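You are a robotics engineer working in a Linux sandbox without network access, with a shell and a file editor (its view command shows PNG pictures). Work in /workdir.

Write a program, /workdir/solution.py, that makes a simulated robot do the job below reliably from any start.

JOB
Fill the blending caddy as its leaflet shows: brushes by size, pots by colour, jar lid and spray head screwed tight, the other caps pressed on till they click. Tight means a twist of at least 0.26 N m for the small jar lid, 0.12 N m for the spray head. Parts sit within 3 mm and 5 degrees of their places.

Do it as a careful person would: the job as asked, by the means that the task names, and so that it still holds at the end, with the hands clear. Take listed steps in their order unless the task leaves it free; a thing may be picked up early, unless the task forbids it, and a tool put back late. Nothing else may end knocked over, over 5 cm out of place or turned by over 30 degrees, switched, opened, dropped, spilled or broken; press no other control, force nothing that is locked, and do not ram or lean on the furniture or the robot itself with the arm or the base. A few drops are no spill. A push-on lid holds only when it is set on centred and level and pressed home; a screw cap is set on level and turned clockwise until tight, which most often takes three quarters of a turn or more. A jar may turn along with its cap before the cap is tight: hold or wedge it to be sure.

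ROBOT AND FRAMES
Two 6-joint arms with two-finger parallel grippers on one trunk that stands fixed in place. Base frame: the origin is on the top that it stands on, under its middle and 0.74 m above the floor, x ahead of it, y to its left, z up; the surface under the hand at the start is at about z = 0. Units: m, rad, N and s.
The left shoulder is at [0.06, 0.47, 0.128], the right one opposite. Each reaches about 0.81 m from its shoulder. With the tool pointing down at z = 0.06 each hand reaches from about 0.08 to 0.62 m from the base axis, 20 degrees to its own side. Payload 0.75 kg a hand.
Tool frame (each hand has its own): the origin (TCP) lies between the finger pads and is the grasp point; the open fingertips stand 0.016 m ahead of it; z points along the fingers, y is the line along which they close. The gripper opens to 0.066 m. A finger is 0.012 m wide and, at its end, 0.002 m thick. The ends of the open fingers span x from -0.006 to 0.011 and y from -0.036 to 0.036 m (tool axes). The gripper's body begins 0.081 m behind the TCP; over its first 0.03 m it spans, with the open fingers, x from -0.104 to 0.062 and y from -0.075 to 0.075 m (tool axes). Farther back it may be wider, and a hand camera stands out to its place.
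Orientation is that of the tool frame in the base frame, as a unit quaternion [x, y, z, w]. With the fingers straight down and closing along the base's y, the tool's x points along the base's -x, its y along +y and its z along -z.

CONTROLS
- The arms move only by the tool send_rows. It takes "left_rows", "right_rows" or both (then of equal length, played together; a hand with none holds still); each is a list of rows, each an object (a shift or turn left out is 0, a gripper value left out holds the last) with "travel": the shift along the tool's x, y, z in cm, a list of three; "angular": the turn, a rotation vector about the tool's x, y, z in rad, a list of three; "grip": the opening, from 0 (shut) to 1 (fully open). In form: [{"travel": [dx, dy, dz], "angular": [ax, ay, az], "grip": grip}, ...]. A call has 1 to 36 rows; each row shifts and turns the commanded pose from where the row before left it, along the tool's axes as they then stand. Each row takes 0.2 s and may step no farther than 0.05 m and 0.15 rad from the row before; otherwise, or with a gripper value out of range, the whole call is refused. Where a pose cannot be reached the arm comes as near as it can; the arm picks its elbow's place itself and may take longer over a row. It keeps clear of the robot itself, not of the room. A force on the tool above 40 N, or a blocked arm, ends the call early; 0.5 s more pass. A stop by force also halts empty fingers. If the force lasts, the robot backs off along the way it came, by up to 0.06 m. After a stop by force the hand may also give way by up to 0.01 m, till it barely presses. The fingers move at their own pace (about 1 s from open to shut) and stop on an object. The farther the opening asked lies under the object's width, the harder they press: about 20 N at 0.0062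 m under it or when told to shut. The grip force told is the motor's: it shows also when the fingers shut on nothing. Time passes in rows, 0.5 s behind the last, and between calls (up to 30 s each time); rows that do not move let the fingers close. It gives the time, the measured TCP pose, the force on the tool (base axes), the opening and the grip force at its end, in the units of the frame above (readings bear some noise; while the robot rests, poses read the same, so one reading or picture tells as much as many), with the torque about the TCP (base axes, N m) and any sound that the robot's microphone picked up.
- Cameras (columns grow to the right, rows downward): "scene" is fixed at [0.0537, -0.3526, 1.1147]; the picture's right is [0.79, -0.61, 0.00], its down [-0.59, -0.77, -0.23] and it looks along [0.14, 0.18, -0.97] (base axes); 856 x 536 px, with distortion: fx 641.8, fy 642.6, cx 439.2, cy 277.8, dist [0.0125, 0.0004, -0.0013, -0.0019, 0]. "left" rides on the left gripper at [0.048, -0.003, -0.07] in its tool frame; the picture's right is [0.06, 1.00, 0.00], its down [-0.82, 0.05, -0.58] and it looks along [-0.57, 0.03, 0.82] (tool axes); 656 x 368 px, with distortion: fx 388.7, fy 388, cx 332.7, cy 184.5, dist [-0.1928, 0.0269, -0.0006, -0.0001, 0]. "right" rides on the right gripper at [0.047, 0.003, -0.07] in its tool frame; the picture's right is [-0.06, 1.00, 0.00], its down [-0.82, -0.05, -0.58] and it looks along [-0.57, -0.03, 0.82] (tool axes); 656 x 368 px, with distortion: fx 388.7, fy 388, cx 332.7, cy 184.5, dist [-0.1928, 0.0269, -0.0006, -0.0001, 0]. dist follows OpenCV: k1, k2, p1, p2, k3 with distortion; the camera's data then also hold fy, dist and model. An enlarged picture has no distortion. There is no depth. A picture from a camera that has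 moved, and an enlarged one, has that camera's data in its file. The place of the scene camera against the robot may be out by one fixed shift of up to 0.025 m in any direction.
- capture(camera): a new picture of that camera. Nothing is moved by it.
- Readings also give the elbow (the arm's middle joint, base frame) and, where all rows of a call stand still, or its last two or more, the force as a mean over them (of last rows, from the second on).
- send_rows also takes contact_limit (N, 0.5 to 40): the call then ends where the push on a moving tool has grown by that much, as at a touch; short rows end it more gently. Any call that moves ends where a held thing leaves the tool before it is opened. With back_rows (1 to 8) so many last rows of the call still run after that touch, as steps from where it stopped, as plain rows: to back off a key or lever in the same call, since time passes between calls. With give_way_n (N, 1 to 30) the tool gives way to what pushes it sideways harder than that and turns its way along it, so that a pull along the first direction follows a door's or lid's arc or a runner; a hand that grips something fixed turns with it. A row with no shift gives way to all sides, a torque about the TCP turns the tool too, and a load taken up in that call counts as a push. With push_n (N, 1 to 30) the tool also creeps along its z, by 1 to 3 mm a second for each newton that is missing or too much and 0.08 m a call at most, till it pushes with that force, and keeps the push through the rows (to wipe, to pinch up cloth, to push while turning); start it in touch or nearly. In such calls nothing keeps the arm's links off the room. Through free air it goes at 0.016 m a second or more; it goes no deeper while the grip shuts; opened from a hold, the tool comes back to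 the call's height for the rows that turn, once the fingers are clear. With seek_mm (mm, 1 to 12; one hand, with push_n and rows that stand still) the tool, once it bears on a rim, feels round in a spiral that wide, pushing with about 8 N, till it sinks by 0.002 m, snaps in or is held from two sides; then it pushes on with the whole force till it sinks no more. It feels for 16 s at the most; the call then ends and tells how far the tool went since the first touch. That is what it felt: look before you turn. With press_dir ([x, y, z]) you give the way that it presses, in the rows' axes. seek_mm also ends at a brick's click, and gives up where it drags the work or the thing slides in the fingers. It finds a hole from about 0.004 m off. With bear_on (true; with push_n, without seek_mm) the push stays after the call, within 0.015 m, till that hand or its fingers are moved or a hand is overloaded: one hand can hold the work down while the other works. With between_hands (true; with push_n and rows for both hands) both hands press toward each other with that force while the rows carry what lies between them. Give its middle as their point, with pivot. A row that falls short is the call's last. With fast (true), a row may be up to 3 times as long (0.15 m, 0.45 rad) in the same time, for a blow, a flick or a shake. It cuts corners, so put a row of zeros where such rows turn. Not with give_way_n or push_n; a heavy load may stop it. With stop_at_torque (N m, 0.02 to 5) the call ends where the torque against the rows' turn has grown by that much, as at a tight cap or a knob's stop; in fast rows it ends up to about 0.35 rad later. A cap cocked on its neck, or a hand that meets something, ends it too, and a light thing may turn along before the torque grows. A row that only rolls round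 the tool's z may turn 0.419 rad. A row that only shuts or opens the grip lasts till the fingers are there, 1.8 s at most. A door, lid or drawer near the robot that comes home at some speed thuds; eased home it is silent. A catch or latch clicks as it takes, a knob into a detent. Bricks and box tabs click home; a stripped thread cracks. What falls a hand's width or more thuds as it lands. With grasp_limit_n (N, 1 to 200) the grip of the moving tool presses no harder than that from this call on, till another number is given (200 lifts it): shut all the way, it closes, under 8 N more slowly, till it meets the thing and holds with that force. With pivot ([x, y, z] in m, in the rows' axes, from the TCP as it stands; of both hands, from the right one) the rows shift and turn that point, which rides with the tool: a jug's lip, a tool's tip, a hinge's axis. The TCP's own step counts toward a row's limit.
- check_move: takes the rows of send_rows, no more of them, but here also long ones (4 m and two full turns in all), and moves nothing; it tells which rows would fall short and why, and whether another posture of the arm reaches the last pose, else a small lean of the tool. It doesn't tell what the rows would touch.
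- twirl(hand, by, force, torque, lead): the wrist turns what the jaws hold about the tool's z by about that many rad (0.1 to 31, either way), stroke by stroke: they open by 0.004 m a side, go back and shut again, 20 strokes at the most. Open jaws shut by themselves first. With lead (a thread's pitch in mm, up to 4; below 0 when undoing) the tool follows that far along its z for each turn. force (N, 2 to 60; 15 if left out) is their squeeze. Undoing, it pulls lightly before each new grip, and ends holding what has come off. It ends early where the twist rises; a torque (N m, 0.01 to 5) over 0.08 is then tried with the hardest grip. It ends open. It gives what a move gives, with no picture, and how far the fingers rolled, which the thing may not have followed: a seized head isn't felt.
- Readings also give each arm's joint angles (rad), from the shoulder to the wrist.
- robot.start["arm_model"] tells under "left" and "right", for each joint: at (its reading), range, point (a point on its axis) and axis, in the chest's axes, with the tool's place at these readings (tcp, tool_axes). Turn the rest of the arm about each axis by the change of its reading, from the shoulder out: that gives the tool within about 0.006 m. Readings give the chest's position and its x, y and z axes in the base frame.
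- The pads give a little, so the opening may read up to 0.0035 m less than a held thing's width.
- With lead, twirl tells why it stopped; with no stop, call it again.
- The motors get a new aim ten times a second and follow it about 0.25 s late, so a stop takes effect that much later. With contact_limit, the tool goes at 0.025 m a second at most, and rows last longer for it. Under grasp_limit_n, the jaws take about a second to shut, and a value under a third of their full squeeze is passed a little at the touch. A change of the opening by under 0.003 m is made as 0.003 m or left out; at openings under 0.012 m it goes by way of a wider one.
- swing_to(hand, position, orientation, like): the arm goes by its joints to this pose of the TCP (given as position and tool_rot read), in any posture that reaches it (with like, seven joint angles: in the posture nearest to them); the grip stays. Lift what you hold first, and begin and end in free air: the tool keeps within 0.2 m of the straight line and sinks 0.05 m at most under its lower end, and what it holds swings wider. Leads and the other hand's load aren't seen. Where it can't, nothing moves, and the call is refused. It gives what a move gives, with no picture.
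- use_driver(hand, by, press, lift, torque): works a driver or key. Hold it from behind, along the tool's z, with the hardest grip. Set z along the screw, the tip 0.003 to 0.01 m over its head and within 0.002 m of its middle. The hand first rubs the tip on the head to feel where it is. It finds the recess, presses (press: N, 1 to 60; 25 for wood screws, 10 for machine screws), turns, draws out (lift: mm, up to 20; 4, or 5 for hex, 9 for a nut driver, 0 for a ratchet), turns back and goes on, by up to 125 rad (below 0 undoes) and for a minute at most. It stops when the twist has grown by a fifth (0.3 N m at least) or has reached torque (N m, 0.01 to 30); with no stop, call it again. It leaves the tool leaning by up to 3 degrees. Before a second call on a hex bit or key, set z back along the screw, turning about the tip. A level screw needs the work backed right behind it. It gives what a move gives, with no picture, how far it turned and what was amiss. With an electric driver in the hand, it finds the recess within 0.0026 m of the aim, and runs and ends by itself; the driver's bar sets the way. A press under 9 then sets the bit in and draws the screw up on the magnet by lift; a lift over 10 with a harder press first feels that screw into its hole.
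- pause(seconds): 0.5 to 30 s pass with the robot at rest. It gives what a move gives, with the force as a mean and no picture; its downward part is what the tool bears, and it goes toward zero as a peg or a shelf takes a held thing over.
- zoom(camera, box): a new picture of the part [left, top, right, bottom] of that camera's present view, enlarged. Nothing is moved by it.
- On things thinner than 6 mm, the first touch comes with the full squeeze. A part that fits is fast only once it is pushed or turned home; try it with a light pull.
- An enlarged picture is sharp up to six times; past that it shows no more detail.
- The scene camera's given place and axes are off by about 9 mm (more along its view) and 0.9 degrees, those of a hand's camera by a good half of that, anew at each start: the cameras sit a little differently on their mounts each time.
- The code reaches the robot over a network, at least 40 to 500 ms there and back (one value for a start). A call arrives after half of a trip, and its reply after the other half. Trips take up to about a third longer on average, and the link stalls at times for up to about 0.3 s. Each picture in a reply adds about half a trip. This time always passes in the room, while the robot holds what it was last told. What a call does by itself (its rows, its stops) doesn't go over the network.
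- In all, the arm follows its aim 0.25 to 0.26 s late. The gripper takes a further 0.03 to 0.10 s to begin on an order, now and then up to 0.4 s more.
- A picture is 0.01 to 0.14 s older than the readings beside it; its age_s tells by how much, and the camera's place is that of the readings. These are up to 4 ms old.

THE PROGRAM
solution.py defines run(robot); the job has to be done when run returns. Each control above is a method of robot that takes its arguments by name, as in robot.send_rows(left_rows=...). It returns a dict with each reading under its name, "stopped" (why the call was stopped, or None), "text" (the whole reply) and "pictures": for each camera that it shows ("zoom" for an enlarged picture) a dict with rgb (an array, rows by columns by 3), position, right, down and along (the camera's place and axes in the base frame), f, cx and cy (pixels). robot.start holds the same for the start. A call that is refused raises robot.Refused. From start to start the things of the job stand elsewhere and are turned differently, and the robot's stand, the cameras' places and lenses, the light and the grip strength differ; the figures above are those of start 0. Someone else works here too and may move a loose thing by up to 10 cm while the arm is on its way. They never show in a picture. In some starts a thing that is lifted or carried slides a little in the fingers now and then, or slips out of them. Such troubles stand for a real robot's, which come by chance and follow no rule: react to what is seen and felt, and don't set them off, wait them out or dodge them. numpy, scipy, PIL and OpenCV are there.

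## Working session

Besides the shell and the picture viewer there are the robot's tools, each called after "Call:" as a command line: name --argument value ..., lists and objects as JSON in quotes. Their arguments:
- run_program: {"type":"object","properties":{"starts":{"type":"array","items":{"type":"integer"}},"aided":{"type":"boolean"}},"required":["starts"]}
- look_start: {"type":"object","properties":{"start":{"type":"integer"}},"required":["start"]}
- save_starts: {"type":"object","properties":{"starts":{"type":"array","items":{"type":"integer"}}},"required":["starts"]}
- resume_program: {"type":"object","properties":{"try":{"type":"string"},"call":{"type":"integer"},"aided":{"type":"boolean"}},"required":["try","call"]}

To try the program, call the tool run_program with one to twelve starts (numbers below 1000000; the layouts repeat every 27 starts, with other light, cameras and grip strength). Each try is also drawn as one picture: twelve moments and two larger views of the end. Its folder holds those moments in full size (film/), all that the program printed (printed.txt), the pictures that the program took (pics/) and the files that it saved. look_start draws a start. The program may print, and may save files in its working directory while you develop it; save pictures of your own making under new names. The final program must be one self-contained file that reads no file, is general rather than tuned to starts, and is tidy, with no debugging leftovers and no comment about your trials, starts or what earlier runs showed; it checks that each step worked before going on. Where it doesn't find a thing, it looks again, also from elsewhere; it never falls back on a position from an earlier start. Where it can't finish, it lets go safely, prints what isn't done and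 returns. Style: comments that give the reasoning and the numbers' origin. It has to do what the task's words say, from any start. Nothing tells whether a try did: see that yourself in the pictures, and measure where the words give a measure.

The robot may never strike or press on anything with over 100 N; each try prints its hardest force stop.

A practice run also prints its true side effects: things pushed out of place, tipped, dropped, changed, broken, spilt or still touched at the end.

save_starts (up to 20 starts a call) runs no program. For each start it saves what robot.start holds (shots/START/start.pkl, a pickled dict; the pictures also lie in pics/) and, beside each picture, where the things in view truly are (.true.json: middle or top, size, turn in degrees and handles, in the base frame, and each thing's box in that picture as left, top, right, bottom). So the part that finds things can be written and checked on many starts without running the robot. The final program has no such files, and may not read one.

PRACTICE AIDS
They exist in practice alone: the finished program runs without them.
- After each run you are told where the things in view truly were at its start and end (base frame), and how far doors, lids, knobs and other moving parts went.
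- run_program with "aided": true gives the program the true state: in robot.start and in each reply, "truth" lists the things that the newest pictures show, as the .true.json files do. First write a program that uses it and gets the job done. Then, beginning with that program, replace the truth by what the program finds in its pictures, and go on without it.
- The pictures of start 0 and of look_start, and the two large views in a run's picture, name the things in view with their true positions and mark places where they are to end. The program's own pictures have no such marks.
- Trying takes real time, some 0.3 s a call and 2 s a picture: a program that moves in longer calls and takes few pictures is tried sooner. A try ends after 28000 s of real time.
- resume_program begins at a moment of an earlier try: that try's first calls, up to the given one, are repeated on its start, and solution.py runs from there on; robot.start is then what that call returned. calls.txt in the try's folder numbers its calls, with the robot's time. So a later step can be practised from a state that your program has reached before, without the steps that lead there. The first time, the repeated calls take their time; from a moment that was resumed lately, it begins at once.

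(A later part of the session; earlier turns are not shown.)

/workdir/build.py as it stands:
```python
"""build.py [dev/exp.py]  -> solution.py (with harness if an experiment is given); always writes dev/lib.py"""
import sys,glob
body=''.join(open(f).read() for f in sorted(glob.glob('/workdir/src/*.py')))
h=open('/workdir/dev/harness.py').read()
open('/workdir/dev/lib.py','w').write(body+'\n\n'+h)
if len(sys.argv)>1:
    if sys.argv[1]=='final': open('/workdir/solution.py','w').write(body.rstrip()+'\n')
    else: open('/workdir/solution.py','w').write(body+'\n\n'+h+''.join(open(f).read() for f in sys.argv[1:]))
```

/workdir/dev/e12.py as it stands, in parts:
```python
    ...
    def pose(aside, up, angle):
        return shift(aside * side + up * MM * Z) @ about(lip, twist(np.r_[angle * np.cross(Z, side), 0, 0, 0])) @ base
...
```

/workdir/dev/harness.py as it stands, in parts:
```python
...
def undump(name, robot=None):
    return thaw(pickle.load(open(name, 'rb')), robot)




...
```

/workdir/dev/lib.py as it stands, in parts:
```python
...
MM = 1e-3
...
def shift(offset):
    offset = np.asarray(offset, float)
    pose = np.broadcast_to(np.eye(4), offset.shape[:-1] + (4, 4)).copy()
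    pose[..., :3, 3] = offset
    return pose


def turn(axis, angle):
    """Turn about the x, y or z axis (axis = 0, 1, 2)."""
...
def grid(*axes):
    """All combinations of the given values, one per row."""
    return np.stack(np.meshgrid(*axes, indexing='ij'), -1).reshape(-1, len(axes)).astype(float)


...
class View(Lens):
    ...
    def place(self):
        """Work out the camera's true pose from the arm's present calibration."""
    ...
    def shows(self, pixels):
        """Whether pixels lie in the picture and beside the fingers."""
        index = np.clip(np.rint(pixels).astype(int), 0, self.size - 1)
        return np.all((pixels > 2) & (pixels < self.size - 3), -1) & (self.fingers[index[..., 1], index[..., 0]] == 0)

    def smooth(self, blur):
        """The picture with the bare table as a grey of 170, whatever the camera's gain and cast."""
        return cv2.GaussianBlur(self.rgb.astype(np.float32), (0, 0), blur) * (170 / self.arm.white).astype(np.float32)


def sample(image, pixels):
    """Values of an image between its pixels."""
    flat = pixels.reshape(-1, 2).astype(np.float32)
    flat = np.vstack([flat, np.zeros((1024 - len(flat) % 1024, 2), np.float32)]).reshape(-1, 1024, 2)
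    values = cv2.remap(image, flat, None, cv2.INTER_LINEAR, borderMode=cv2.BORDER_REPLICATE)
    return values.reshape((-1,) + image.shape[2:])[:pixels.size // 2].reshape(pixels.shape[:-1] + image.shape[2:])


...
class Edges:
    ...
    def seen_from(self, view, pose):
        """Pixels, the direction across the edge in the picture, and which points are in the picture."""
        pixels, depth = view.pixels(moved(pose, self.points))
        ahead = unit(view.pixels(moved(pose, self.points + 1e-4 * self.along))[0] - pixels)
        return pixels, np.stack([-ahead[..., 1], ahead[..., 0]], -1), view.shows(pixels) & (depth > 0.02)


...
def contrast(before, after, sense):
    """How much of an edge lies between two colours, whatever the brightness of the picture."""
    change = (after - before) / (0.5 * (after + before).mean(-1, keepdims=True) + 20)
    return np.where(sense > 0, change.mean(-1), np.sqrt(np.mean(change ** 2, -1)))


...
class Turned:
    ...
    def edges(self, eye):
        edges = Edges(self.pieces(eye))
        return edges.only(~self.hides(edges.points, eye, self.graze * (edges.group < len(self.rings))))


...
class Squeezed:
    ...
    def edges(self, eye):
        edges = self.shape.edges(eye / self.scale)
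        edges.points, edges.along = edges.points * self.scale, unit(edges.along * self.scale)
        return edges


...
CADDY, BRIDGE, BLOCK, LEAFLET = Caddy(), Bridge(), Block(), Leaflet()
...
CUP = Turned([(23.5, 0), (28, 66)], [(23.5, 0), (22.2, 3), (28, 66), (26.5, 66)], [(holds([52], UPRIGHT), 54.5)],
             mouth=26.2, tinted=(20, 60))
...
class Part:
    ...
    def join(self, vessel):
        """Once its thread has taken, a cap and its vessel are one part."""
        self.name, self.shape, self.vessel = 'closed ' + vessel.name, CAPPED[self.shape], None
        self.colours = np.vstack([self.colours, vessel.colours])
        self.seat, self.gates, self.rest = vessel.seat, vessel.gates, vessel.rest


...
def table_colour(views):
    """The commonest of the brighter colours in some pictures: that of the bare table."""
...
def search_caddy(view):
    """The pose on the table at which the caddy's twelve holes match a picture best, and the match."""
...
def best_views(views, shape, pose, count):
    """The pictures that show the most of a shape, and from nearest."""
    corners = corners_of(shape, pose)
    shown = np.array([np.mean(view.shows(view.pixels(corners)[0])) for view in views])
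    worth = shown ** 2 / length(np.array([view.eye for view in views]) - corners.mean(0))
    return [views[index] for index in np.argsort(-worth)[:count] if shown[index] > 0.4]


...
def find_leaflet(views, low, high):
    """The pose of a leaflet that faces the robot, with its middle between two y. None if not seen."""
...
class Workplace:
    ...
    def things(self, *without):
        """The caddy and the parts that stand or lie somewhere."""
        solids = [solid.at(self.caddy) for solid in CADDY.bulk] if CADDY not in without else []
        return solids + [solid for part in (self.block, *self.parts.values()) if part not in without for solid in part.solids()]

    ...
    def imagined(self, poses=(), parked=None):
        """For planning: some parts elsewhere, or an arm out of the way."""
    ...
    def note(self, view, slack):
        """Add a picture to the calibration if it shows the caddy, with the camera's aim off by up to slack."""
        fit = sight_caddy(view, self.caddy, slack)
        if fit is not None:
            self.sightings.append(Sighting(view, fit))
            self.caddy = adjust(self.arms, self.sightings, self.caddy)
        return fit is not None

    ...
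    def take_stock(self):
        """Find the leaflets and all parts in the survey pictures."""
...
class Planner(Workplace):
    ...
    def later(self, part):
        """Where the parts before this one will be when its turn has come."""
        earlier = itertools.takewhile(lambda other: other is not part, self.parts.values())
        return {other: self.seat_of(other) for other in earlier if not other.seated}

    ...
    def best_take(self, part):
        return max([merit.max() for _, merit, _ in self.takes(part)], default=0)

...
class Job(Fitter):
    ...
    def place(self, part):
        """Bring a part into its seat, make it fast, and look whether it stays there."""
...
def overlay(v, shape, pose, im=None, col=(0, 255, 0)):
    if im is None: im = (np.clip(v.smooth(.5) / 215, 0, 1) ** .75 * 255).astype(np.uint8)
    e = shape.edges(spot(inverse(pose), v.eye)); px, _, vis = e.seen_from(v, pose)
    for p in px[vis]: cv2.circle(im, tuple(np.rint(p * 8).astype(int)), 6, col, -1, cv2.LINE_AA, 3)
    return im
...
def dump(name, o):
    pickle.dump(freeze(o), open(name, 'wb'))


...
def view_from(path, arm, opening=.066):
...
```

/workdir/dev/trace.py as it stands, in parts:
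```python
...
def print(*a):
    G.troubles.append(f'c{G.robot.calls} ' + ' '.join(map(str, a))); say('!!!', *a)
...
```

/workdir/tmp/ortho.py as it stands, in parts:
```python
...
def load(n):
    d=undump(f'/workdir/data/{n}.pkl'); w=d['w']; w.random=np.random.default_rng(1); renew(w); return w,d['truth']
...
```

View /workdir/runs/052_start20/film.png

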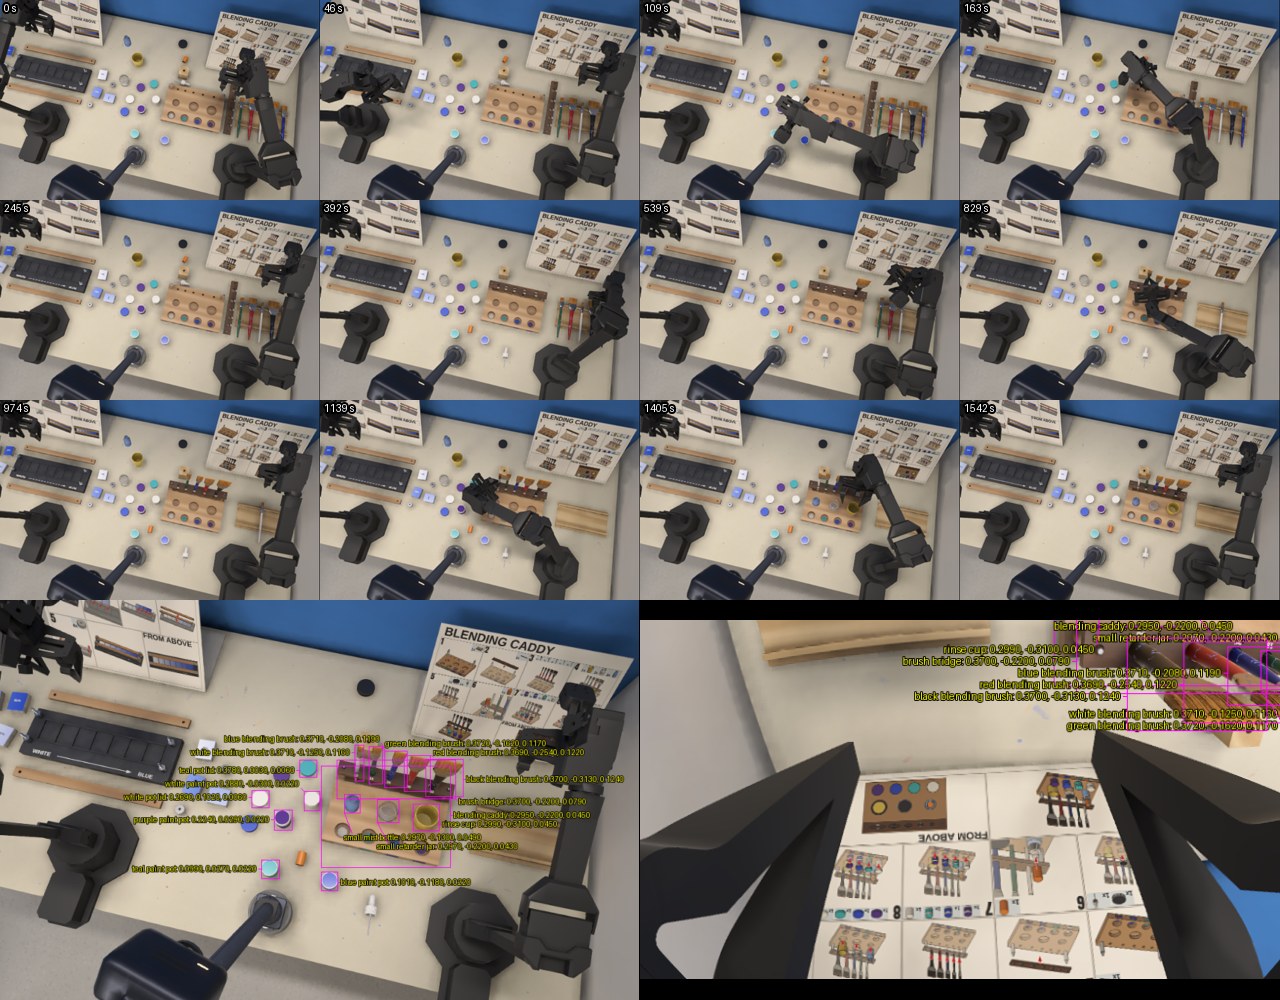

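```bash
cd /workdir/tmp && cat > d20.py <<'EOF'
import sys; sys.argv=['x']
from dry import *
w=undump(f'/workdir/runs/052_start20/w143.pkl',Fake); w.__class__=Dry; w.robot=Fake; w.random=np.random.default_rng(1)
p=w.parts['jar lid']; print(p.pose.round(4))
for dz in (0,.001,.002):
    p.pose=shift(.001*Z*(dz>0))@p.pose
    with w.imagined(w.later(p)): late=w.best_take(p)
    print(dz,'now',w.best_take(p),'late',late)
EOF
OMP_NUM_THREADS=1 python3 d20.py; cd ..; cat src/60_find.py | head -110; cat dev/harness.py | head -105
```

```text
[[ 1.     -0.     -0.      0.6422]
 [ 0.      1.      0.     -0.0942]
 [ 0.     -0.      1.     -0.0023]
 [ 0.      0.      0.      1.    ]]
0 now 0 late 0
0.001 now 3.9305053106949583 late 0
0.002 now 3.9279054288613815 late 0
# ------------------------------------------------------------------------------------------------
# Finding things in the survey pictures
# ------------------------------------------------------------------------------------------------

TABLE = (-0.1, -0.8), (0.7, 0.38)    # the part of the table that the hands can reach


def table_colour(views):
    """The commonest of the brighter colours in some pictures: that of the bare table."""
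    colours = np.vstack([view.rgb[::4, ::4][view.fingers[::4, ::4] == 0] for view in views]) + 1.0
    colours = colours[colours.sum(1) > np.median(colours.sum(1))]
    logs = np.log(colours)
    centre = np.median(logs, 0)
    for _ in range(6):
        off = logs - centre
        centre = logs[(abs(off.mean(1)) < 0.25) & (off.std(1) < 0.04)].mean(0)
    return np.exp(centre)


def edge_directions(image, seen, blur=0.8):
    """The direction across edges as cosine and sine of twice its angle, scaled to 1 for any clear edge."""
    logs = cv2.GaussianBlur(np.log(image + 20), (0, 0), blur)
    gx, gy = (cv2.Sobel(logs, cv2.CV_32F, dx, 1 - dx) / 8 for dx in (0, 1))
    seen = cv2.erode(seen.astype(np.float32), np.ones((7, 7), np.uint8))
    xx, yy, xy = (gx * gx).mean(2), (gy * gy).mean(2), (gx * gy).mean(2)
    # A soft shadow changes as fast all round; an edge stands out from what is beside it.
    power = xx + yy + 1e-9
    scale = 2 * seen * np.maximum(1 - cv2.GaussianBlur(power, (0, 0), 2.5) / power, 0) / (power + 0.012 ** 2)
    return (xx - yy) * scale, 2 * xy * scale, seen


def ring_scores(directions, radius, width):
    """At each cell, the share of a circle round it that lies on an edge, and the share in sight."""
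    offsets = np.arange(-int(radius + 2 * width + 1), int(radius + 2 * width + 1) + 1)
    x, y = np.meshgrid(offsets, offsets, indexing='ij')
    ring = np.exp(-0.5 * ((np.hypot(x, y) - radius) / width) ** 2)
    ring, angle = ring / ring.sum(), 2 * np.arctan2(y, x)
    cosine, sine, seen = (cv2.filter2D(layer, -1, ring * factor, borderType=cv2.BORDER_CONSTANT)
                          for layer, factor in zip(directions, (np.cos(angle), np.sin(angle), 1)))
    return cosine + sine, seen


def search_caddy(view):
    """The pose on the table at which the caddy's twelve holes match a picture best, and the match."""
    plan = Plan(*TABLE, 2 * MM)
    directions = edge_directions(*plan.redraw(view, CADDY.TOP))
    holes = np.array(list(CADDY.HOLES.values()))
    rings = {radius: np.pad(ring_scores(directions, radius / plan.step, 1.2)[0], 80) for radius in set(holes[:, 2])}
    best = 0, np.eye(4)
    for yaw in np.arange(0, 360, 2) * DEG:
        cells = np.rint(moved(turn(2, yaw), holes) / plan.step).astype(int) + 80
        score = sum(rings[radius][i:i + plan.shape[0], j:j + plan.shape[1]]
                    for (i, j, _), radius in zip(cells, holes[:, 2]))
        cell = np.unravel_index(score.argmax(), plan.shape)
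        if score[cell] > best[0]:
            best = score[cell], shift([*plan.cells[cell], 0]) @ turn(2, yaw)
    return best


def sight_caddy(view, pose, slack):
    """The caddy's pose as one picture shows it, if the camera's aim is off by up to slack (rad)."""
    steps = np.arange(-slack, slack + 1e-6, 0.012)
    tries = view.pose @ twist(grid(steps, steps, [-slack / 3, 0, slack / 3], [0], [0], [0])) @ inverse(view.pose) @ pose
    pose = tries[score_poses(view, CADDY.outline, tries, 3).argmax()]
    fit = Fit([view], CADDY, pose, np.r_[[0.1] * 3, [0.03] * 3], (10, 7, 5, 3, 2, 1.5))
    return fit if fit.count > 90 and fit.share > 0.6 else None


class Sighting:
    """The caddy's pose in the frame of a camera, with weights that say how sure each direction is."""

    def __init__(self, view, fit):
        self.arm, self.readings = view.arm, view.readings
        self.mount = inverse(view.arm.stated_tool(view.readings)) @ view.stated
        self.caddy = inverse(view.pose) @ fit.pose
        carry = untwist(self.caddy @ twist(np.eye(6) * 1e-6) @ inverse(self.caddy)).T / 1e-6
        # The arm repeats a posture to about 0.5 mrad and 0.15 mm.
        covariance = carry @ fit.covariance @ carry.T + np.diag(np.r_[[5e-4] * 3, [1.5e-4] * 3] ** 2)
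        self.weights = np.linalg.cholesky(np.linalg.inv(covariance)).T


def adjust(arms, sightings, caddy):
    """Calibrate the arms so that all sightings show the caddy at one place, flat on the table."""
    count = len(Arm.SPREAD)
    stacks = [[np.array([getattr(one, name) for one in sightings if one.arm is arm])
               for name in ('readings', 'mount', 'caddy', 'weights')] for arm in arms]

    def misses(values):
        pose = caddy @ twist(np.r_[0, 0, values[:3], 0])
        found = []
        for arm, errors, (readings, mounts, seen, weights) in zip(arms, values[3:].reshape(-1, count), stacks):
            arm.calibrate(errors)
            found.append(errors / Arm.SPREAD)
            if len(readings):
                cameras = arm.tool_at(arm.true_angles(readings)) @ mounts @ arm.mount_error
                found.append((weights @ untwist(inverse(cameras) @ pose @ inverse(seen))[..., None]).ravel())
        return np.concatenate(found)

    values = np.concatenate([np.zeros(3)] + [arm.errors for arm in arms])
    for loss in ('linear', 'soft_l1'):
        values = least_squares(misses, values, x_scale=0.01, loss=loss, f_scale=2, max_nfev=15).x
    misses(values)    # which leaves the arms with the values found
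    return caddy @ twist(np.r_[0, 0, values[:3], 0])


# ---- development harness (not part of the final program) ----
import pickle, time, traceback, os, zlib
np.set_printoptions(precision=4, suppress=True, linewidth=180)


class Spy:
    def __init__(self, robot, calls=0):
        self.robot, self.calls, self.start, self.Refused = robot, calls, robot.start, robot.Refused
        self.t0, self.spent, self.now, self.last, self.pics = time.time(), 0, 0, robot.start, 0

    def __getattr__(self, name):
        def call(**kw):
            self.calls += 1
            t = time.time()
            r = getattr(self.robot, name)(**kw)
            self.spent += time.time() - t
            self.now = r.get('time', self.now); self.last = r
            self.pics += name in ('capture', 'zoom')
            return r
        return call

    def stamp(self):
        return f'[c{self.calls} p{self.pics} sim {self.now:.0f} real {time.time() - self.t0:.0f} wait {self.spent:.0f}]'


SHAPES = {**BRUSHES, 'cjar': CAPPED[JAR_LID], 'cbottle': CAPPED[SPRAY_HEAD]}
LOGN = [0]; FITS = []
def overlay(v, shape, pose, im=None, col=(0, 255, 0)):
    if im is None: im = (np.clip(v.smooth(.5) / 215, 0, 1) ** .75 * 255).astype(np.uint8)
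    e = shape.edges(spot(inverse(pose), v.eye)); px, _, vis = e.seen_from(v, pose)
    for p in px[vis]: cv2.circle(im, tuple(np.rint(p * 8).astype(int)), 6, col, -1, cv2.LINE_AA, 3)
    return im
_fit_init = Fit.__init__
def _fit(self, views, *a, **k):
    _fit_init(self, views, *a, **k); self.views = views
Fit.__init__ = _fit


def freeze(o, memo=None):
    """Plain-data copy of the program's objects."""
    memo = {} if memo is None else memo
    if id(o) in memo: return memo[id(o)][0]
    if isinstance(o, Spy): return {'__class': 'robot'}
    if type(o).__module__ == Spy.__module__:
        for k, v in list(globals().items()) + [(('SHAPES', k), v) for k, v in globals().get('SHAPES', {}).items()]:
            if v is o: return {'__class': 'global', 'name': k}
        d = {'__class': type(o).__name__}; memo[id(o)] = d, o
        for k, v in vars(o).items():
            if k == 'fingers': continue
            d[k] = {'__class': 'png', 'data': cv2.imencode('.png', v)[1].tobytes()} if k == 'rgb' else freeze(v, memo)
        return d
    if isinstance(o, dict): return {k: freeze(v, memo) for k, v in o.items()}
    if isinstance(o, (list, tuple)): return type(o)(freeze(v, memo) for v in o)
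    return o


def thaw(d, robot=None, memo=None, top=True):
    memo = {} if memo is None else memo
    def go(d):
        if id(d) in memo: return memo[id(d)]
        if isinstance(d, dict) and '__class' in d:
            c = d['__class']
            if c == 'robot': return robot
            if c == 'png': return cv2.imdecode(np.frombuffer(d['data'], np.uint8), 1)
            if c == 'global': return SHAPES[d['name'][1]] if isinstance(d['name'], tuple) else globals()[d['name']]
            o = object.__new__(globals()[c if c not in ('Workplace', 'Hands') else 'Job']); memo[id(d)] = o
            for k, v in d.items():
                if k not in ('__class', 'eye'): setattr(o, k, go(v))
            return o
        if isinstance(d, dict): return {k: go(v) for k, v in d.items()}
        if isinstance(d, (list, tuple)): return type(d)(go(v) for v in d)
        return d
    o = go(d)
    for v in memo.values():
        if isinstance(v, View):
            pose = v.pose
            if not getattr(v, 'keep', False): v.place()
    return o


def dump(name, o):
    pickle.dump(freeze(o), open(name, 'wb'))


def undump(name, robot=None):
    return thaw(pickle.load(open(name, 'rb')), robot)




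def view_from(path, arm, opening=.066):
    import json
    j = json.load(open(path[:-4] + '.json')); j['rgb'] = cv2.imread(path)[:, :, ::-1]
    keep = arm.readings, arm.opening
    arm.readings = solve_angles(inverse(arm.shoulder) @ stated_camera(j) @ inverse(arm.stated_mount)); arm.opening = opening
    v = View(j, arm); arm.readings, arm.opening = keep
    return v


def renew(w):
    """Bring a survey-time state of an older build up to date."""
    w.leaflets = list(shift([[0.46, -0.26, 0], [0.46, -0.6, 0], [0.52, 0.46, 0]]) @ turn(1, LEAFLET.LEAN))
    w.parts, w.block, w.stocked, w.random = leaflet_parts(), Part('block', BLOCK), False, np.random.default_rng(1)
    w.clutter = None
    for a in w.arms: a.heard, a.first_grasp, a.origin, a.hold = '', None, None, None
```

View /workdir/runs/052_start23/film.png

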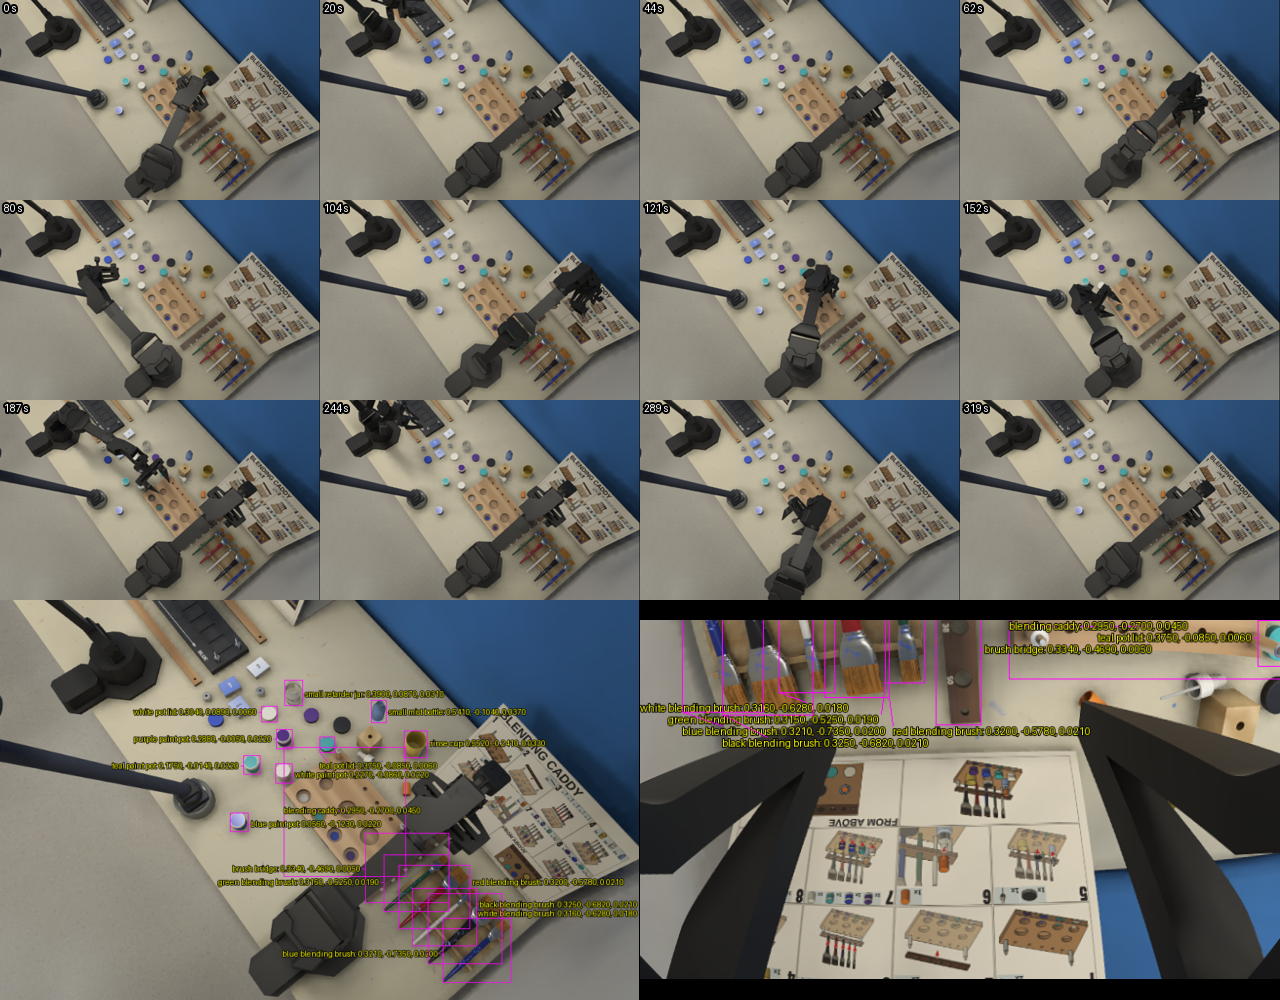

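```bash
cd /workdir/tmp && ls ../runs/052_start23/pics | wc -l; ls ../runs/052_start23/pics | grep png | head -70 | tr '\n' ' '; ls ../runs/052_start23; cat > replay.py <<'EOF'
"""offline: calibrate and take stock from a run's pictures"""
import sys, glob, json, os
sys.path[:0]=['/workdir/dev']
from lib import *
__name__='__main__'
def survey_state(run, n=None):
    start=pickle.load(open('/workdir/shots/0/start.pkl','rb'))
    class R:
        class Refused(Exception): pass
    R.start=start
    w=Job(R); d=f'/workdir/runs/{run}'
    pics=sorted([p for p in glob.glob(d+'/pics/*.png') if 'scene' not in p and not os.path.basename(p).startswith('000')],key=lambda p:int(os.path.basename(p).split('_')[0]))
    views=[view_from(p,w.left if 'left' in p else w.right) for p in pics[:n]]
    w.views=views[:42]
    for arm in w.arms: arm.white=table_colour([v for v in views if v.arm is arm])
    g=sorted(((*search_caddy(v),v) for v in views[:24]),key=lambda g:-g[0])
    for _,w.caddy,view in g:
        if w.note(view,.036): break
    for v in views[24:42]:
        v.place(); w.note(v,.144 if sum(o.arm is v.arm for o in w.sightings)<3 else .048)
    for v in views[:24]:
        if v is not view: v.place(); w.note(v,.024)
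    for v in views: v.place()
    return w,views
if sys.argv[0].endswith('replay.py'):
    w,views=survey_state(sys.argv[1]); print(len(views),len(w.sightings),w.caddy[:3,3])
    print(find_leaflet(w.views,-.6,-.27), find_leaflet(w.views,.43,.6))
    w.robot=None
    for a in w.arms: a.robot=None
    w.random=None; w.sightings=[]; dump('/workdir/tmp/s23.pkl',w)
EOF
cd .. && python3 build.py >/dev/null; cd tmp; OMP_NUM_THREADS=1 python3 replay.py 052_start23
```

```text
142
000_left.png 000_right.png 000_scene.png 006_left.png 008_left.png 011_left.png 013_left.png 016_left.png 018_left.png 021_left.png 023_left.png 027_left.png 030_left.png 033_left.png 037_right.png 040_right.png 042_right.png 045_right.png 047_right.png 050_right.png 052_right.png 055_right.png 057_right.png 060_right.png 062_right.png 065_right.png 068_right.png 071_right.png 073_right.png 076_right.png 078_right.png 081_right.png 083_right.png 086_right.png 088_right.png 091_right.png 093_right.png 096_right.png 100_left.png 102_left.png 104_left.png 106_left.png 108_left.png 111_left.png 113_left.png 116_left.png 118_left.png 120_left.png 122_left.png 124_left.png 127_left.png 129_left.png 131_left.png 135_left.png 137_left.png 141_right.png 143_right.png 145_right.png 147_right.png 149_right.png 151_right.png 154_right.png 156_right.png 158_right.png 162_right.png 164_right.png 166_right.png 168_right.png 170_right.png 173_right.png calls.txt
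end.pkl
film
film.png
kept.pkl
log.txt
pics
printed.txt
raw.txt
solution.py
67 27 [ 0.2939 -0.2712  0.    ]
[[ 0.862   0.0117  0.5068  0.5153]
 [-0.0033  0.9998 -0.0174 -0.4765]
 [-0.507   0.0134  0.8619  0.0043]
 [ 0.      0.      0.      1.    ]] [[ 0.8662  0.      0.4997  0.5336]
 [ 0.0013  1.     -0.0024  0.4877]
 [-0.4997  0.0027  0.8662  0.0054]
 [ 0.      0.      0.      1.    ]]
```

```bash
cd /workdir/tmp && cat > d23.py <<'EOF'
import sys; sys.path[:0]=['/workdir/dev']
from lib import *
import lib
w=undump('/workdir/tmp/s23.pkl'); w.find_mouth=lambda f:None
om=lib.match
def m(views,part,pose,bl):
    r=om(views,part,pose,bl)
    if part.name=='cup': print('cand',pose[:3,3],r[0],r[1][:3,3])
    return r
lib.match=m
w.take_stock(); print([p.name for p in w.parts.values() if p.lost])
p=w.parts['cup']; pose=shift([.551,-.242,0]); print(om(w.views,p,pose,w.things(p)))
near=best_views(w.views,CUP,pose,12); print(len(near))
ims=[overlay(v,LEAFLET,w.leaflets[0],overlay(v,CUP,pose),(255,0,0)) for v in near[:4]]
cv2.imwrite('o.png',np.vstack([np.hstack(ims[:2]),np.hstack((ims[2:]+ims)[:2])])[:,:,::-1])
EOF
OMP_NUM_THREADS=1 python3 d23.py
```

```text
cand [ 0.55   -0.2425  0.    ] 0.6236195941073487 [ 0.5513 -0.2429  0.0008]
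cand [ 0.295  -0.36    0.0256] 0.09132419893944634 [ 0.2969 -0.3604  0.0262]
cand [ 0.295  -0.2725  0.0256] 0.09184383899442819 [ 0.2971 -0.271   0.026 ]
[]
(np.float64(0.6358389945718455), array([[ 1.    ,  0.0006, -0.0001,  0.5513],
       [-0.0006,  1.    , -0.    , -0.2429],
       [ 0.0001,  0.    ,  1.    ,  0.0008],
       [ 0.    ,  0.    ,  0.    ,  1.    ]]))
11
```

View /workdir/tmp/o.png

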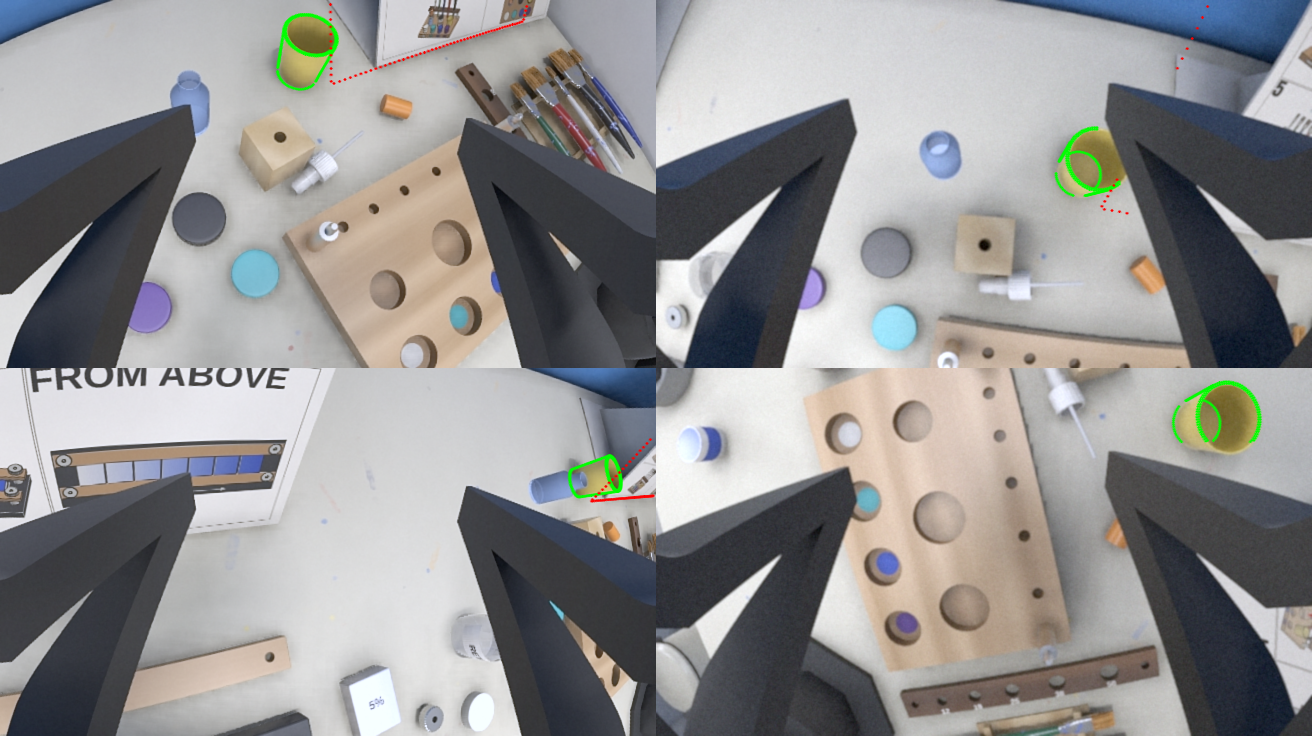

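```bash
cd /workdir/tmp && cat > lf.py <<'EOF'
import sys, glob; sys.path[:0]=['/workdir/dev']
from lib import *
for f in sorted(glob.glob('/workdir/data/s[0-9]*.pkl'),key=lambda f:int(f.split('/s')[-1][:-4])):
    d=pickle.load(open(f,'rb')); L=d['leaflets']; print(f[14:-4],[l[:2,3].round(3).tolist() for l in L], 'caddy',d['caddy'][:2,3].round(3), 'wall',round(d['wall'],3))
for r in sorted(glob.glob('/workdir/runs/052*')):
    ws=glob.glob(r+'/w*.pkl')
    if ws: d=pickle.load(open(ws[0],'rb')); print(r[-7:],[l[:2,3].round(3).tolist() for l in d['leaflets']], round(d['wall'],3))
EOF
python3 lf.py
```

```text
s0 [[0.532, -0.399], [0.535, 0.591]] caddy [ 0.295 -0.168] wall -0.678
s1 [[0.535, -0.396], [0.528, 0.594]] caddy [ 0.296 -0.168] wall -0.675
s2 [[0.515, -0.359], [0.52, 0.57]] caddy [ 0.29  -0.121] wall -0.63
s3 [[0.474, -0.35], [0.52, 0.57]] caddy [ 0.247 -0.122] wall -0.63
s4 [[0.52, -0.427], [0.528, 0.59]] caddy [ 0.298 -0.171] wall -0.678
s5 [[0.474, -0.333], [0.52, 0.57]] caddy [ 0.258 -0.12 ] wall -0.628
s6 [[0.533, -0.45], [0.532, 0.539]] caddy [ 0.295 -0.221] wall -0.728
s7 [[0.486, -0.409], [0.52, 0.57]] caddy [ 0.236 -0.171] wall -0.678
s8 [[0.53, -0.514], [0.537, 0.489]] caddy [ 0.299 -0.271] wall -0.78
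s9 [[0.504, -0.427], [0.52, 0.57]] caddy [ 0.229 -0.182] wall -0.68
s10 [[0.518, -0.488], [0.537, 0.537]] caddy [ 0.29  -0.225] wall -0.73
s11 [[0.515, -0.412], [0.544, 0.587]] caddy [ 0.286 -0.173] wall -0.68
s12 [[0.469, -0.304], [0.52, 0.57]] caddy [ 0.199 -0.115] wall -0.625
s13 [[0.521, -0.408], [0.537, 0.538]] caddy [ 0.291 -0.22 ] wall -0.73
s14 [[0.522, -0.388], [0.53, 0.592]] caddy [ 0.307 -0.168] wall -0.675
s15 [[0.528, -0.421], [0.52, 0.57]] caddy [ 0.301 -0.175] wall -0.678
s16 [[0.528, -0.379], [0.52, 0.57]] caddy [ 0.274 -0.119] wall -0.628
s17 [[0.52, -0.363], [0.526, 0.595]] caddy [ 0.306 -0.172] wall -0.673
s18 [[0.506, -0.475], [0.531, 0.539]] caddy [ 0.293 -0.214] wall -0.73
s19 [[0.518, -0.413], [0.528, 0.545]] caddy [ 0.297 -0.217] wall -0.725
s20 [[0.53, -0.448], [0.532, 0.542]] caddy [ 0.293 -0.218] wall -0.728
s21 [[0.525, -0.405], [0.52, 0.57]] caddy [ 0.285 -0.165] wall -0.67
s22 [[0.509, -0.445], [0.526, 0.59]] caddy [ 0.289 -0.171] wall -0.68
s23 [[0.512, -0.548], [0.536, 0.488]] caddy [ 0.294 -0.271] wall -0.772
s24 [[0.531, -0.383], [0.534, 0.591]] caddy [ 0.273 -0.169] wall -0.678
s25 [[0.526, -0.347], [0.52, 0.57]] caddy [ 0.295 -0.118] wall -0.628
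s26 [[0.533, -0.449], [0.534, 0.54]] caddy [ 0.213 -0.232] wall -0.728
start14 [[0.522, -0.388], [0.531, 0.593]] -0.678
start15 [[0.528, -0.42], [0.52, 0.57]] -0.678
start16 [[0.522, -0.377], [0.52, 0.57]] -0.628
start17 [[0.52, -0.364], [0.528, 0.594]] -0.675
start18 [[0.505, -0.475], [0.531, 0.539]] -0.73
start19 [[0.517, -0.412], [0.526, 0.544]] -0.725
start20 [[0.53, -0.448], [0.532, 0.541]] -0.728
start21 [[0.525, -0.404], [0.52, 0.57]] -0.673
start22 [[0.509, -0.444], [0.525, 0.59]] -0.678
start24 [[0.532, -0.384], [0.533, 0.591]] -0.678
start25 [[0.526, -0.347], [0.52, 0.57]] -0.625
```

```bash
cd /workdir && sed -n '1,/^class Fit/p' src/30_view.py
```

```text
# ------------------------------------------------------------------------------------------------
# Pictures, and fitting the edges of a known shape to them
# ------------------------------------------------------------------------------------------------

def stated_camera(picture):
    pose = shift(picture['position'])
    left, _, right = np.linalg.svd(np.array([picture['right'], picture['down'], picture['along']]).T)
    pose[:3, :3] = left @ right
    return pose


def finger_section(z, opening):
    """The x range and the inner and outer y of a finger, a wedge, at this z of the tool frame."""
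    back = 0.016 - z
    return (-0.004 - 0.213 * back, 0.009 + 0.373 * back,
            opening / 2, opening / 2 + np.minimum(0.002 + 0.386 * back, 0.024))


class Lens:
    """What a camera shows from a pose."""

    def __init__(self, picture):
        self.size = np.array(picture['rgb'].shape[1::-1])
        self.focal = np.array([picture['f'], picture.get('fy', picture['f'])])
        self.centre = np.array([picture['cx'], picture['cy']])
        self.dist = picture.get('dist', [0] * 5)
        self.pose = stated_camera(picture)

    @property
    def eye(self):
        return self.pose[:3, 3]

    def pixels(self, points):
        """Pixel and depth of points of the world. Far outside the picture the lens model is capped."""
        local = (points - self.eye) @ self.pose[:3, :3]
        depth = local[..., 2]
        x, y = (local[..., axis] / np.maximum(depth, 1e-4) for axis in (0, 1))
        k1, k2, p1, p2, _ = self.dist
        r2 = np.minimum(x * x + y * y, 2.2)
        gain = 1 + k1 * r2 + k2 * r2 * r2
        skew = 2 * np.clip(p1 * y + p2 * x, -0.01, 0.01)
        bent = np.stack([x * (gain + skew) + p2 * r2, y * (gain + skew) + p1 * r2], -1)
        return np.clip(self.centre + self.focal * bent, -2e4, 2e4), depth

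    def on_level(self, pixels, height):
        """The points at a height that these pixels show."""
        matrix = np.array([[self.focal[0], 0, self.centre[0]], [0, self.focal[1], self.centre[1]], [0, 0, 1]])
        flat = cv2.undistortPointsIter(np.array(pixels, float).reshape(-1, 1, 2), matrix, np.array(self.dist, float),
                                       None, None, (cv2.TERM_CRITERIA_COUNT, 30, 0))[:, 0]
        rays = np.c_[flat, np.ones(len(flat))] @ self.pose[:3, :3].T
        return self.eye + rays * ((height - self.eye[2]) / rays[:, 2:])


class View(Lens):
    """A picture of a hand camera, with the true place of the camera."""

    def __init__(self, picture, arm):
        super().__init__(picture)
        self.rgb = np.ascontiguousarray(picture['rgb'][..., :3])
        self.stated = self.pose
        self.arm, self.readings, self.opening = arm, arm.readings, arm.opening
        self.place()

    def place(self):
        """Work out the camera's true pose from the arm's present calibration."""
        arm = self.arm
        self.pose = (arm.tool_at(arm.true_angles(self.readings)) @ inverse(arm.stated_tool(self.readings))
                     @ self.stated @ arm.mount_error)
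        self.tool = self.pose @ inverse(arm.mount)
        self.fingers = np.zeros(self.rgb.shape[:2], np.uint8)
        # Each finger in slices, its outer face narrower than its inner one, and the slide behind it.
        slices = [[[x, y, z + MM] for y, top in ((inner - 0.6 * MM + 0.06 * (0.016 - z), high), (outer, 0.0124 - 0.21 * z))
                   for x in (low - MM, top + MM)]
                  for z in np.linspace(0.016, -0.056, 7) for low, high, inner, outer in [finger_section(z, self.opening)]]
        bodies = [np.vstack(pair) for pair in zip(slices, slices[1:])]
        bodies.append(grid([-0.02, 0.0285], self.opening / 2 + np.linspace(0.01, 0.06, 6), [-0.06, -0.045]))
        for side, body in itertools.product((-1, 1), bodies):
            pixels, depth = self.pixels(moved(self.tool, body * [1, side, 1]))
            if np.sum(depth > 0.005) > 2:
                cv2.fillConvexPoly(self.fingers, cv2.convexHull(np.rint(pixels[depth > 0.005]).astype(np.int32)), 1)

    def shows(self, pixels):
        """Whether pixels lie in the picture and beside the fingers."""
        index = np.clip(np.rint(pixels).astype(int), 0, self.size - 1)
        return np.all((pixels > 2) & (pixels < self.size - 3), -1) & (self.fingers[index[..., 1], index[..., 0]] == 0)

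    def smooth(self, blur):
        """The picture with the bare table as a grey of 170, whatever the camera's gain and cast."""
        return cv2.GaussianBlur(self.rgb.astype(np.float32), (0, 0), blur) * (170 / self.arm.white).astype(np.float32)


def sample(image, pixels):
    """Values of an image between its pixels."""
    flat = pixels.reshape(-1, 2).astype(np.float32)
    flat = np.vstack([flat, np.zeros((1024 - len(flat) % 1024, 2), np.float32)]).reshape(-1, 1024, 2)
    values = cv2.remap(image, flat, None, cv2.INTER_LINEAR, borderMode=cv2.BORDER_REPLICATE)
    return values.reshape((-1,) + image.shape[2:])[:pixels.size // 2].reshape(pixels.shape[:-1] + image.shape[2:])


def hidden(points, eye, solids):
    """Whether one of some solids lies between points and an eye. What they just stand on doesn't count."""
    ends = np.array(np.broadcast_arrays(points + 1.5 * MM * unit(eye - points), eye))
    low, high = ends.reshape(-1, 3).min(0, initial=9), ends.reshape(-1, 3).max(0, initial=-9)
    behind = np.zeros(ends.shape[1:-1], bool)
    for solid in solids:
        if np.all((solid.low < high) & (solid.high > low)):
            behind |= solid.crosses(ends)
    return behind


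class Edges:
    """Points on the edges of a shape, with the edge's direction there.

    sense is 1 where the picture has to be darker on the left of the edge, and 0 where it may be
    either. group tells the edges apart.
    """

    def __init__(self, pieces):
        self.points = np.vstack([piece[0] for piece in pieces])
        self.along = np.vstack([np.broadcast_to(piece[1], np.shape(piece[0])) for piece in pieces])
        self.sense = np.concatenate([np.full(len(piece[0]), piece[2]) for piece in pieces])
        self.group = np.concatenate([np.full(len(piece[0]), index) for index, piece in enumerate(pieces)])

    def only(self, keep):
        some = copy.copy(self)
        some.points, some.along, some.sense, some.group = (values[keep] for values in (self.points, self.along, self.sense, self.group))
        return some

    def seen_from(self, view, pose):
        """Pixels, the direction across the edge in the picture, and which points are in the picture."""
        pixels, depth = view.pixels(moved(pose, self.points))
        ahead = unit(view.pixels(moved(pose, self.points + 1e-4 * self.along))[0] - pixels)
        return pixels, np.stack([-ahead[..., 1], ahead[..., 0]], -1), view.shows(pixels) & (depth > 0.02)


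def open_edges(view, shape, pose, blockers):
    """The edges of a shape that neither it nor other solids hide from a camera."""
    edges = shape.edges(spot(inverse(pose), view.eye))
    return edges.only(~hidden(moved(pose, edges.points), view.eye, blockers))


def contrast(before, after, sense):
    """How much of an edge lies between two colours, whatever the brightness of the picture."""
    change = (after - before) / (0.5 * (after + before).mean(-1, keepdims=True) + 20)
    return np.where(sense > 0, change.mean(-1), np.sqrt(np.mean(change ** 2, -1)))


def score_poses(view, edges, poses, blur):
    """For each pose, how many of the edge points lie on an edge of the picture."""
    image = view.smooth(blur)
    scores = []
    for first in range(0, len(poses), 1000):
        pixels, across, visible = edges.seen_from(view, poses[first:first + 1000])
        strength = contrast(sample(image, pixels - blur * across), sample(image, pixels + blur * across),
                            edges.sense)
        scores.append(np.sum(np.tanh(strength / 0.1) * visible, 1))
    return np.concatenate(scores)


class Fit:
```

```bash
cd /workdir/tmp && cat > lf2.py <<'EOF'
import sys, glob; sys.path[:0]=['/workdir/dev']
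from lib import *
def sp(view, edges, poses, blur, toll):
    image = view.smooth(blur); scores = []
    for first in range(0, len(poses), 1000):
        pixels, across, visible = edges.seen_from(view, poses[first:first + 1000])
        strength = contrast(sample(image, pixels - blur * across), sample(image, pixels + blur * across), edges.sense)
        scores.append(np.stack([np.sum(np.tanh(strength / 0.1) * visible, 1), visible.sum(1)]))
    return np.concatenate(scores,1)
for f in sys.argv[1:]:
    w=undump(f if 'pkl' in f else f'/workdir/data/s{f}.pkl'); t=time.time()
    xs,ys=np.arange(0.44, 0.6, 4 * MM), np.arange(-.6, -.27, 4 * MM)
    poses = shift(grid(xs,ys, [4 * MM])) @ turn(1, LEAFLET.LEAN)
    foot = grid([0.53], np.linspace(-.8, -.07, 15), [0])
    views=[v for v in w.views if v.shows(v.pixels(foot)[0]).any()]
    S=sum(sp(v,LEAFLET.outline,poses,3,0) for v in views)
    out=[]
    for toll in (0,.3,.45,.6):
        s=(S[0]-toll*S[1]).reshape(len(xs),len(ys)).max(0); b=s.argmax(); second=s[abs(ys-ys[b])>.015].max()
        out.append(f'{ys[b]:.3f} {s[b]:.0f}/{second:.0f}')
    print(f[-8:],len(views),w.leaflets[0][1,3].round(3),' | '.join(out),f'{time.time()-t:.1f}s',flush=True)
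EOF
export OMP_NUM_THREADS=1; (python3 lf2.py s23.pkl 0 1 2 3 4 5 6 7 8 9 10 11 12 > a.txt &  python3 lf2.py 13 14 15 16 17 18 19 20 21 22 23 24 25 26 > b.txt; wait); cat a.txt b.txt
```

```text
s23.pkl 31 -0.26 -0.508 522/519 | -0.552 315/287 | -0.552 214/177 | -0.552 112/70 3.6sTraceback (most recent call last):
  File "/workdir/tmp/lf2.py", line 19, in <module>
    s=(S[0]-toll*S[1]).reshape(len(xs),len(ys)).max(0); b=s.argmax(); second=s[abs(ys-ys[b])>.015].max()
       ~^^^
TypeError: 'int' object is not subscriptable
Traceback (most recent call last):
  File "/workdir/tmp/lf2.py", line 19, in <module>
    s=(S[0]-toll*S[1]).reshape(len(xs),len(ys)).max(0); b=s.argmax(); second=s[abs(ys-ys[b])>.015].max()
       ~^^^
TypeError: 'int' object is not subscriptable
```

```bash
cd /workdir && ls -la data | awk '{print $5,$9}' | tr '\n' ';' | cut -c1-1500; ls tmp | tr '\n' ' ' | cut -c1-2500; df -h . | tail -1
```

```text
 ;4096 .;4096 ..;25 0.pkl;24 1.pkl;25 10.pkl;25 11.pkl;25 12.pkl;25 13.pkl;25 14.pkl;25 15.pkl;25 16.pkl;25 17.pkl;25 18.pkl;25 19.pkl;24 2.pkl;25 20.pkl;25 21.pkl;25 22.pkl;25 23.pkl;25 24.pkl;25 25.pkl;25 26.pkl;24 3.pkl;24 4.pkl;24 5.pkl;24 6.pkl;24 7.pkl;24 8.pkl;24 9.pkl;766731 s0.pkl;734757 s1.pkl;761082 s10.pkl;765839 s11.pkl;839769 s12.pkl;725774 s13.pkl;740256 s14.pkl;825587 s15.pkl;820744 s16.pkl;851591 s17.pkl;748602 s18.pkl;715914 s19.pkl;815619 s2.pkl;790096 s20.pkl;865574 s21.pkl;770560 s22.pkl;833742 s23.pkl;863903 s24.pkl;791253 s25.pkl;799286 s26.pkl;704231 s3.pkl;766062 s4.pkl;799278 s5.pkl;845652 s6.pkl;765102 s7.pkl;753190 s8.pkl;876569 s9.pkl;
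a.jpg a.png a.txt a1.py a2.py a3.py b.jpg b.png b.txt br1.py br2.py bright.py c.png cal1.py cal2.pkl cal2.py cal25.pkl d20.py d23.py dry.py e1.py e2.py ed11.py ed12.py ev2.py evfit.py f1.py f_0_left.png f_0_right.png f_12_left.png f_12_right.png f_7_left.png f_7_right.png f_9_left.png f_9_right.png jar.pkl jar1.py k.py kin.py lag.py lf.py lf2.py lg.sh lib_old.py m.png m1.py m1.txt m2.py m2.txt m3.py m4.py m5.py m6.py m7.py meas.py mkstock.py mont.py o.png o1.txt o2.txt o3.txt o_old.txt ortho.py p1.py p2.py p3.py q.py r1.pkl r2.pkl r3.pkl replay.py rw.sh s23.pkl sc0.png sc1.png sc2.png sc3.png sc4.png sc5.png sc6.png sc7.png sc8.png sc9.png solution_old.py src_c10a src_c7a src_c8a src_c9a st.py sub.py t1.py t10.py t11.py t12.py t13.py t14.py t15.py t16.py t2.py t3.py t4.py t5.py t6.py t7.py t8.py t9.py tk.py tr.py u.py v00.png v01.png v02.png v03.png v04.png v05.png v06.png v07.png v08.png v09.png v10.png v11.png v12.png 
/dev/vda        252G  6.0G   76G   8% /
```

```bash
cd /workdir/tmp && ls -la ../data/0.pkl ../data/23.pkl; cat mkstock.py | head -20; sed -i 's#data/s{f}.pkl#data/{f}.pkl#' lf2.py; export OMP_NUM_THREADS=1; (python3 lf2.py 0 1 2 3 4 5 6 7 8 9 10 11 12 > a.txt &  python3 lf2.py 13 14 15 16 17 18 19 20 21 22 23 24 25 26 > b.txt; wait); cat a.txt b.txt
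```

```text
lrwxrwxrwx 1 agent agent 25 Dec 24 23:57 ../data/0.pkl -> ../runs/045_start27/w.pkl
lrwxrwxrwx 1 agent agent 25 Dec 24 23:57 ../data/23.pkl -> ../runs/044_start23/w.pkl
# take_stock on the dataset, kept without pictures -> data/sN.pkl
from ortho import *
Workplace.find_mouth=lambda self: None
for n in map(int,sys.argv[1:]):
    w,T=load(n); t=time.time(); w.take_stock(); w.views=[]; w.sightings=[]; del w.random
    dump(f'/workdir/data/s{n}.pkl',w); print(n,f'{time.time()-t:.0f}s',[p.name for p in w.parts.values() if p.lost],len(w.clutter),round(w.wall,3),flush=True)Traceback (most recent call last):
  File "/workdir/tmp/lf2.py", line 15, in <module>
    views=[v for v in w.views if v.shows(v.pixels(foot)[0]).any()]
                      ^^^^^^^
AttributeError: 'dict' object has no attribute 'views'
Traceback (most recent call last):
  File "/workdir/tmp/lf2.py", line 15, in <module>
    views=[v for v in w.views if v.shows(v.pixels(foot)[0]).any()]
                      ^^^^^^^
AttributeError: 'dict' object has no attribute 'views'
```

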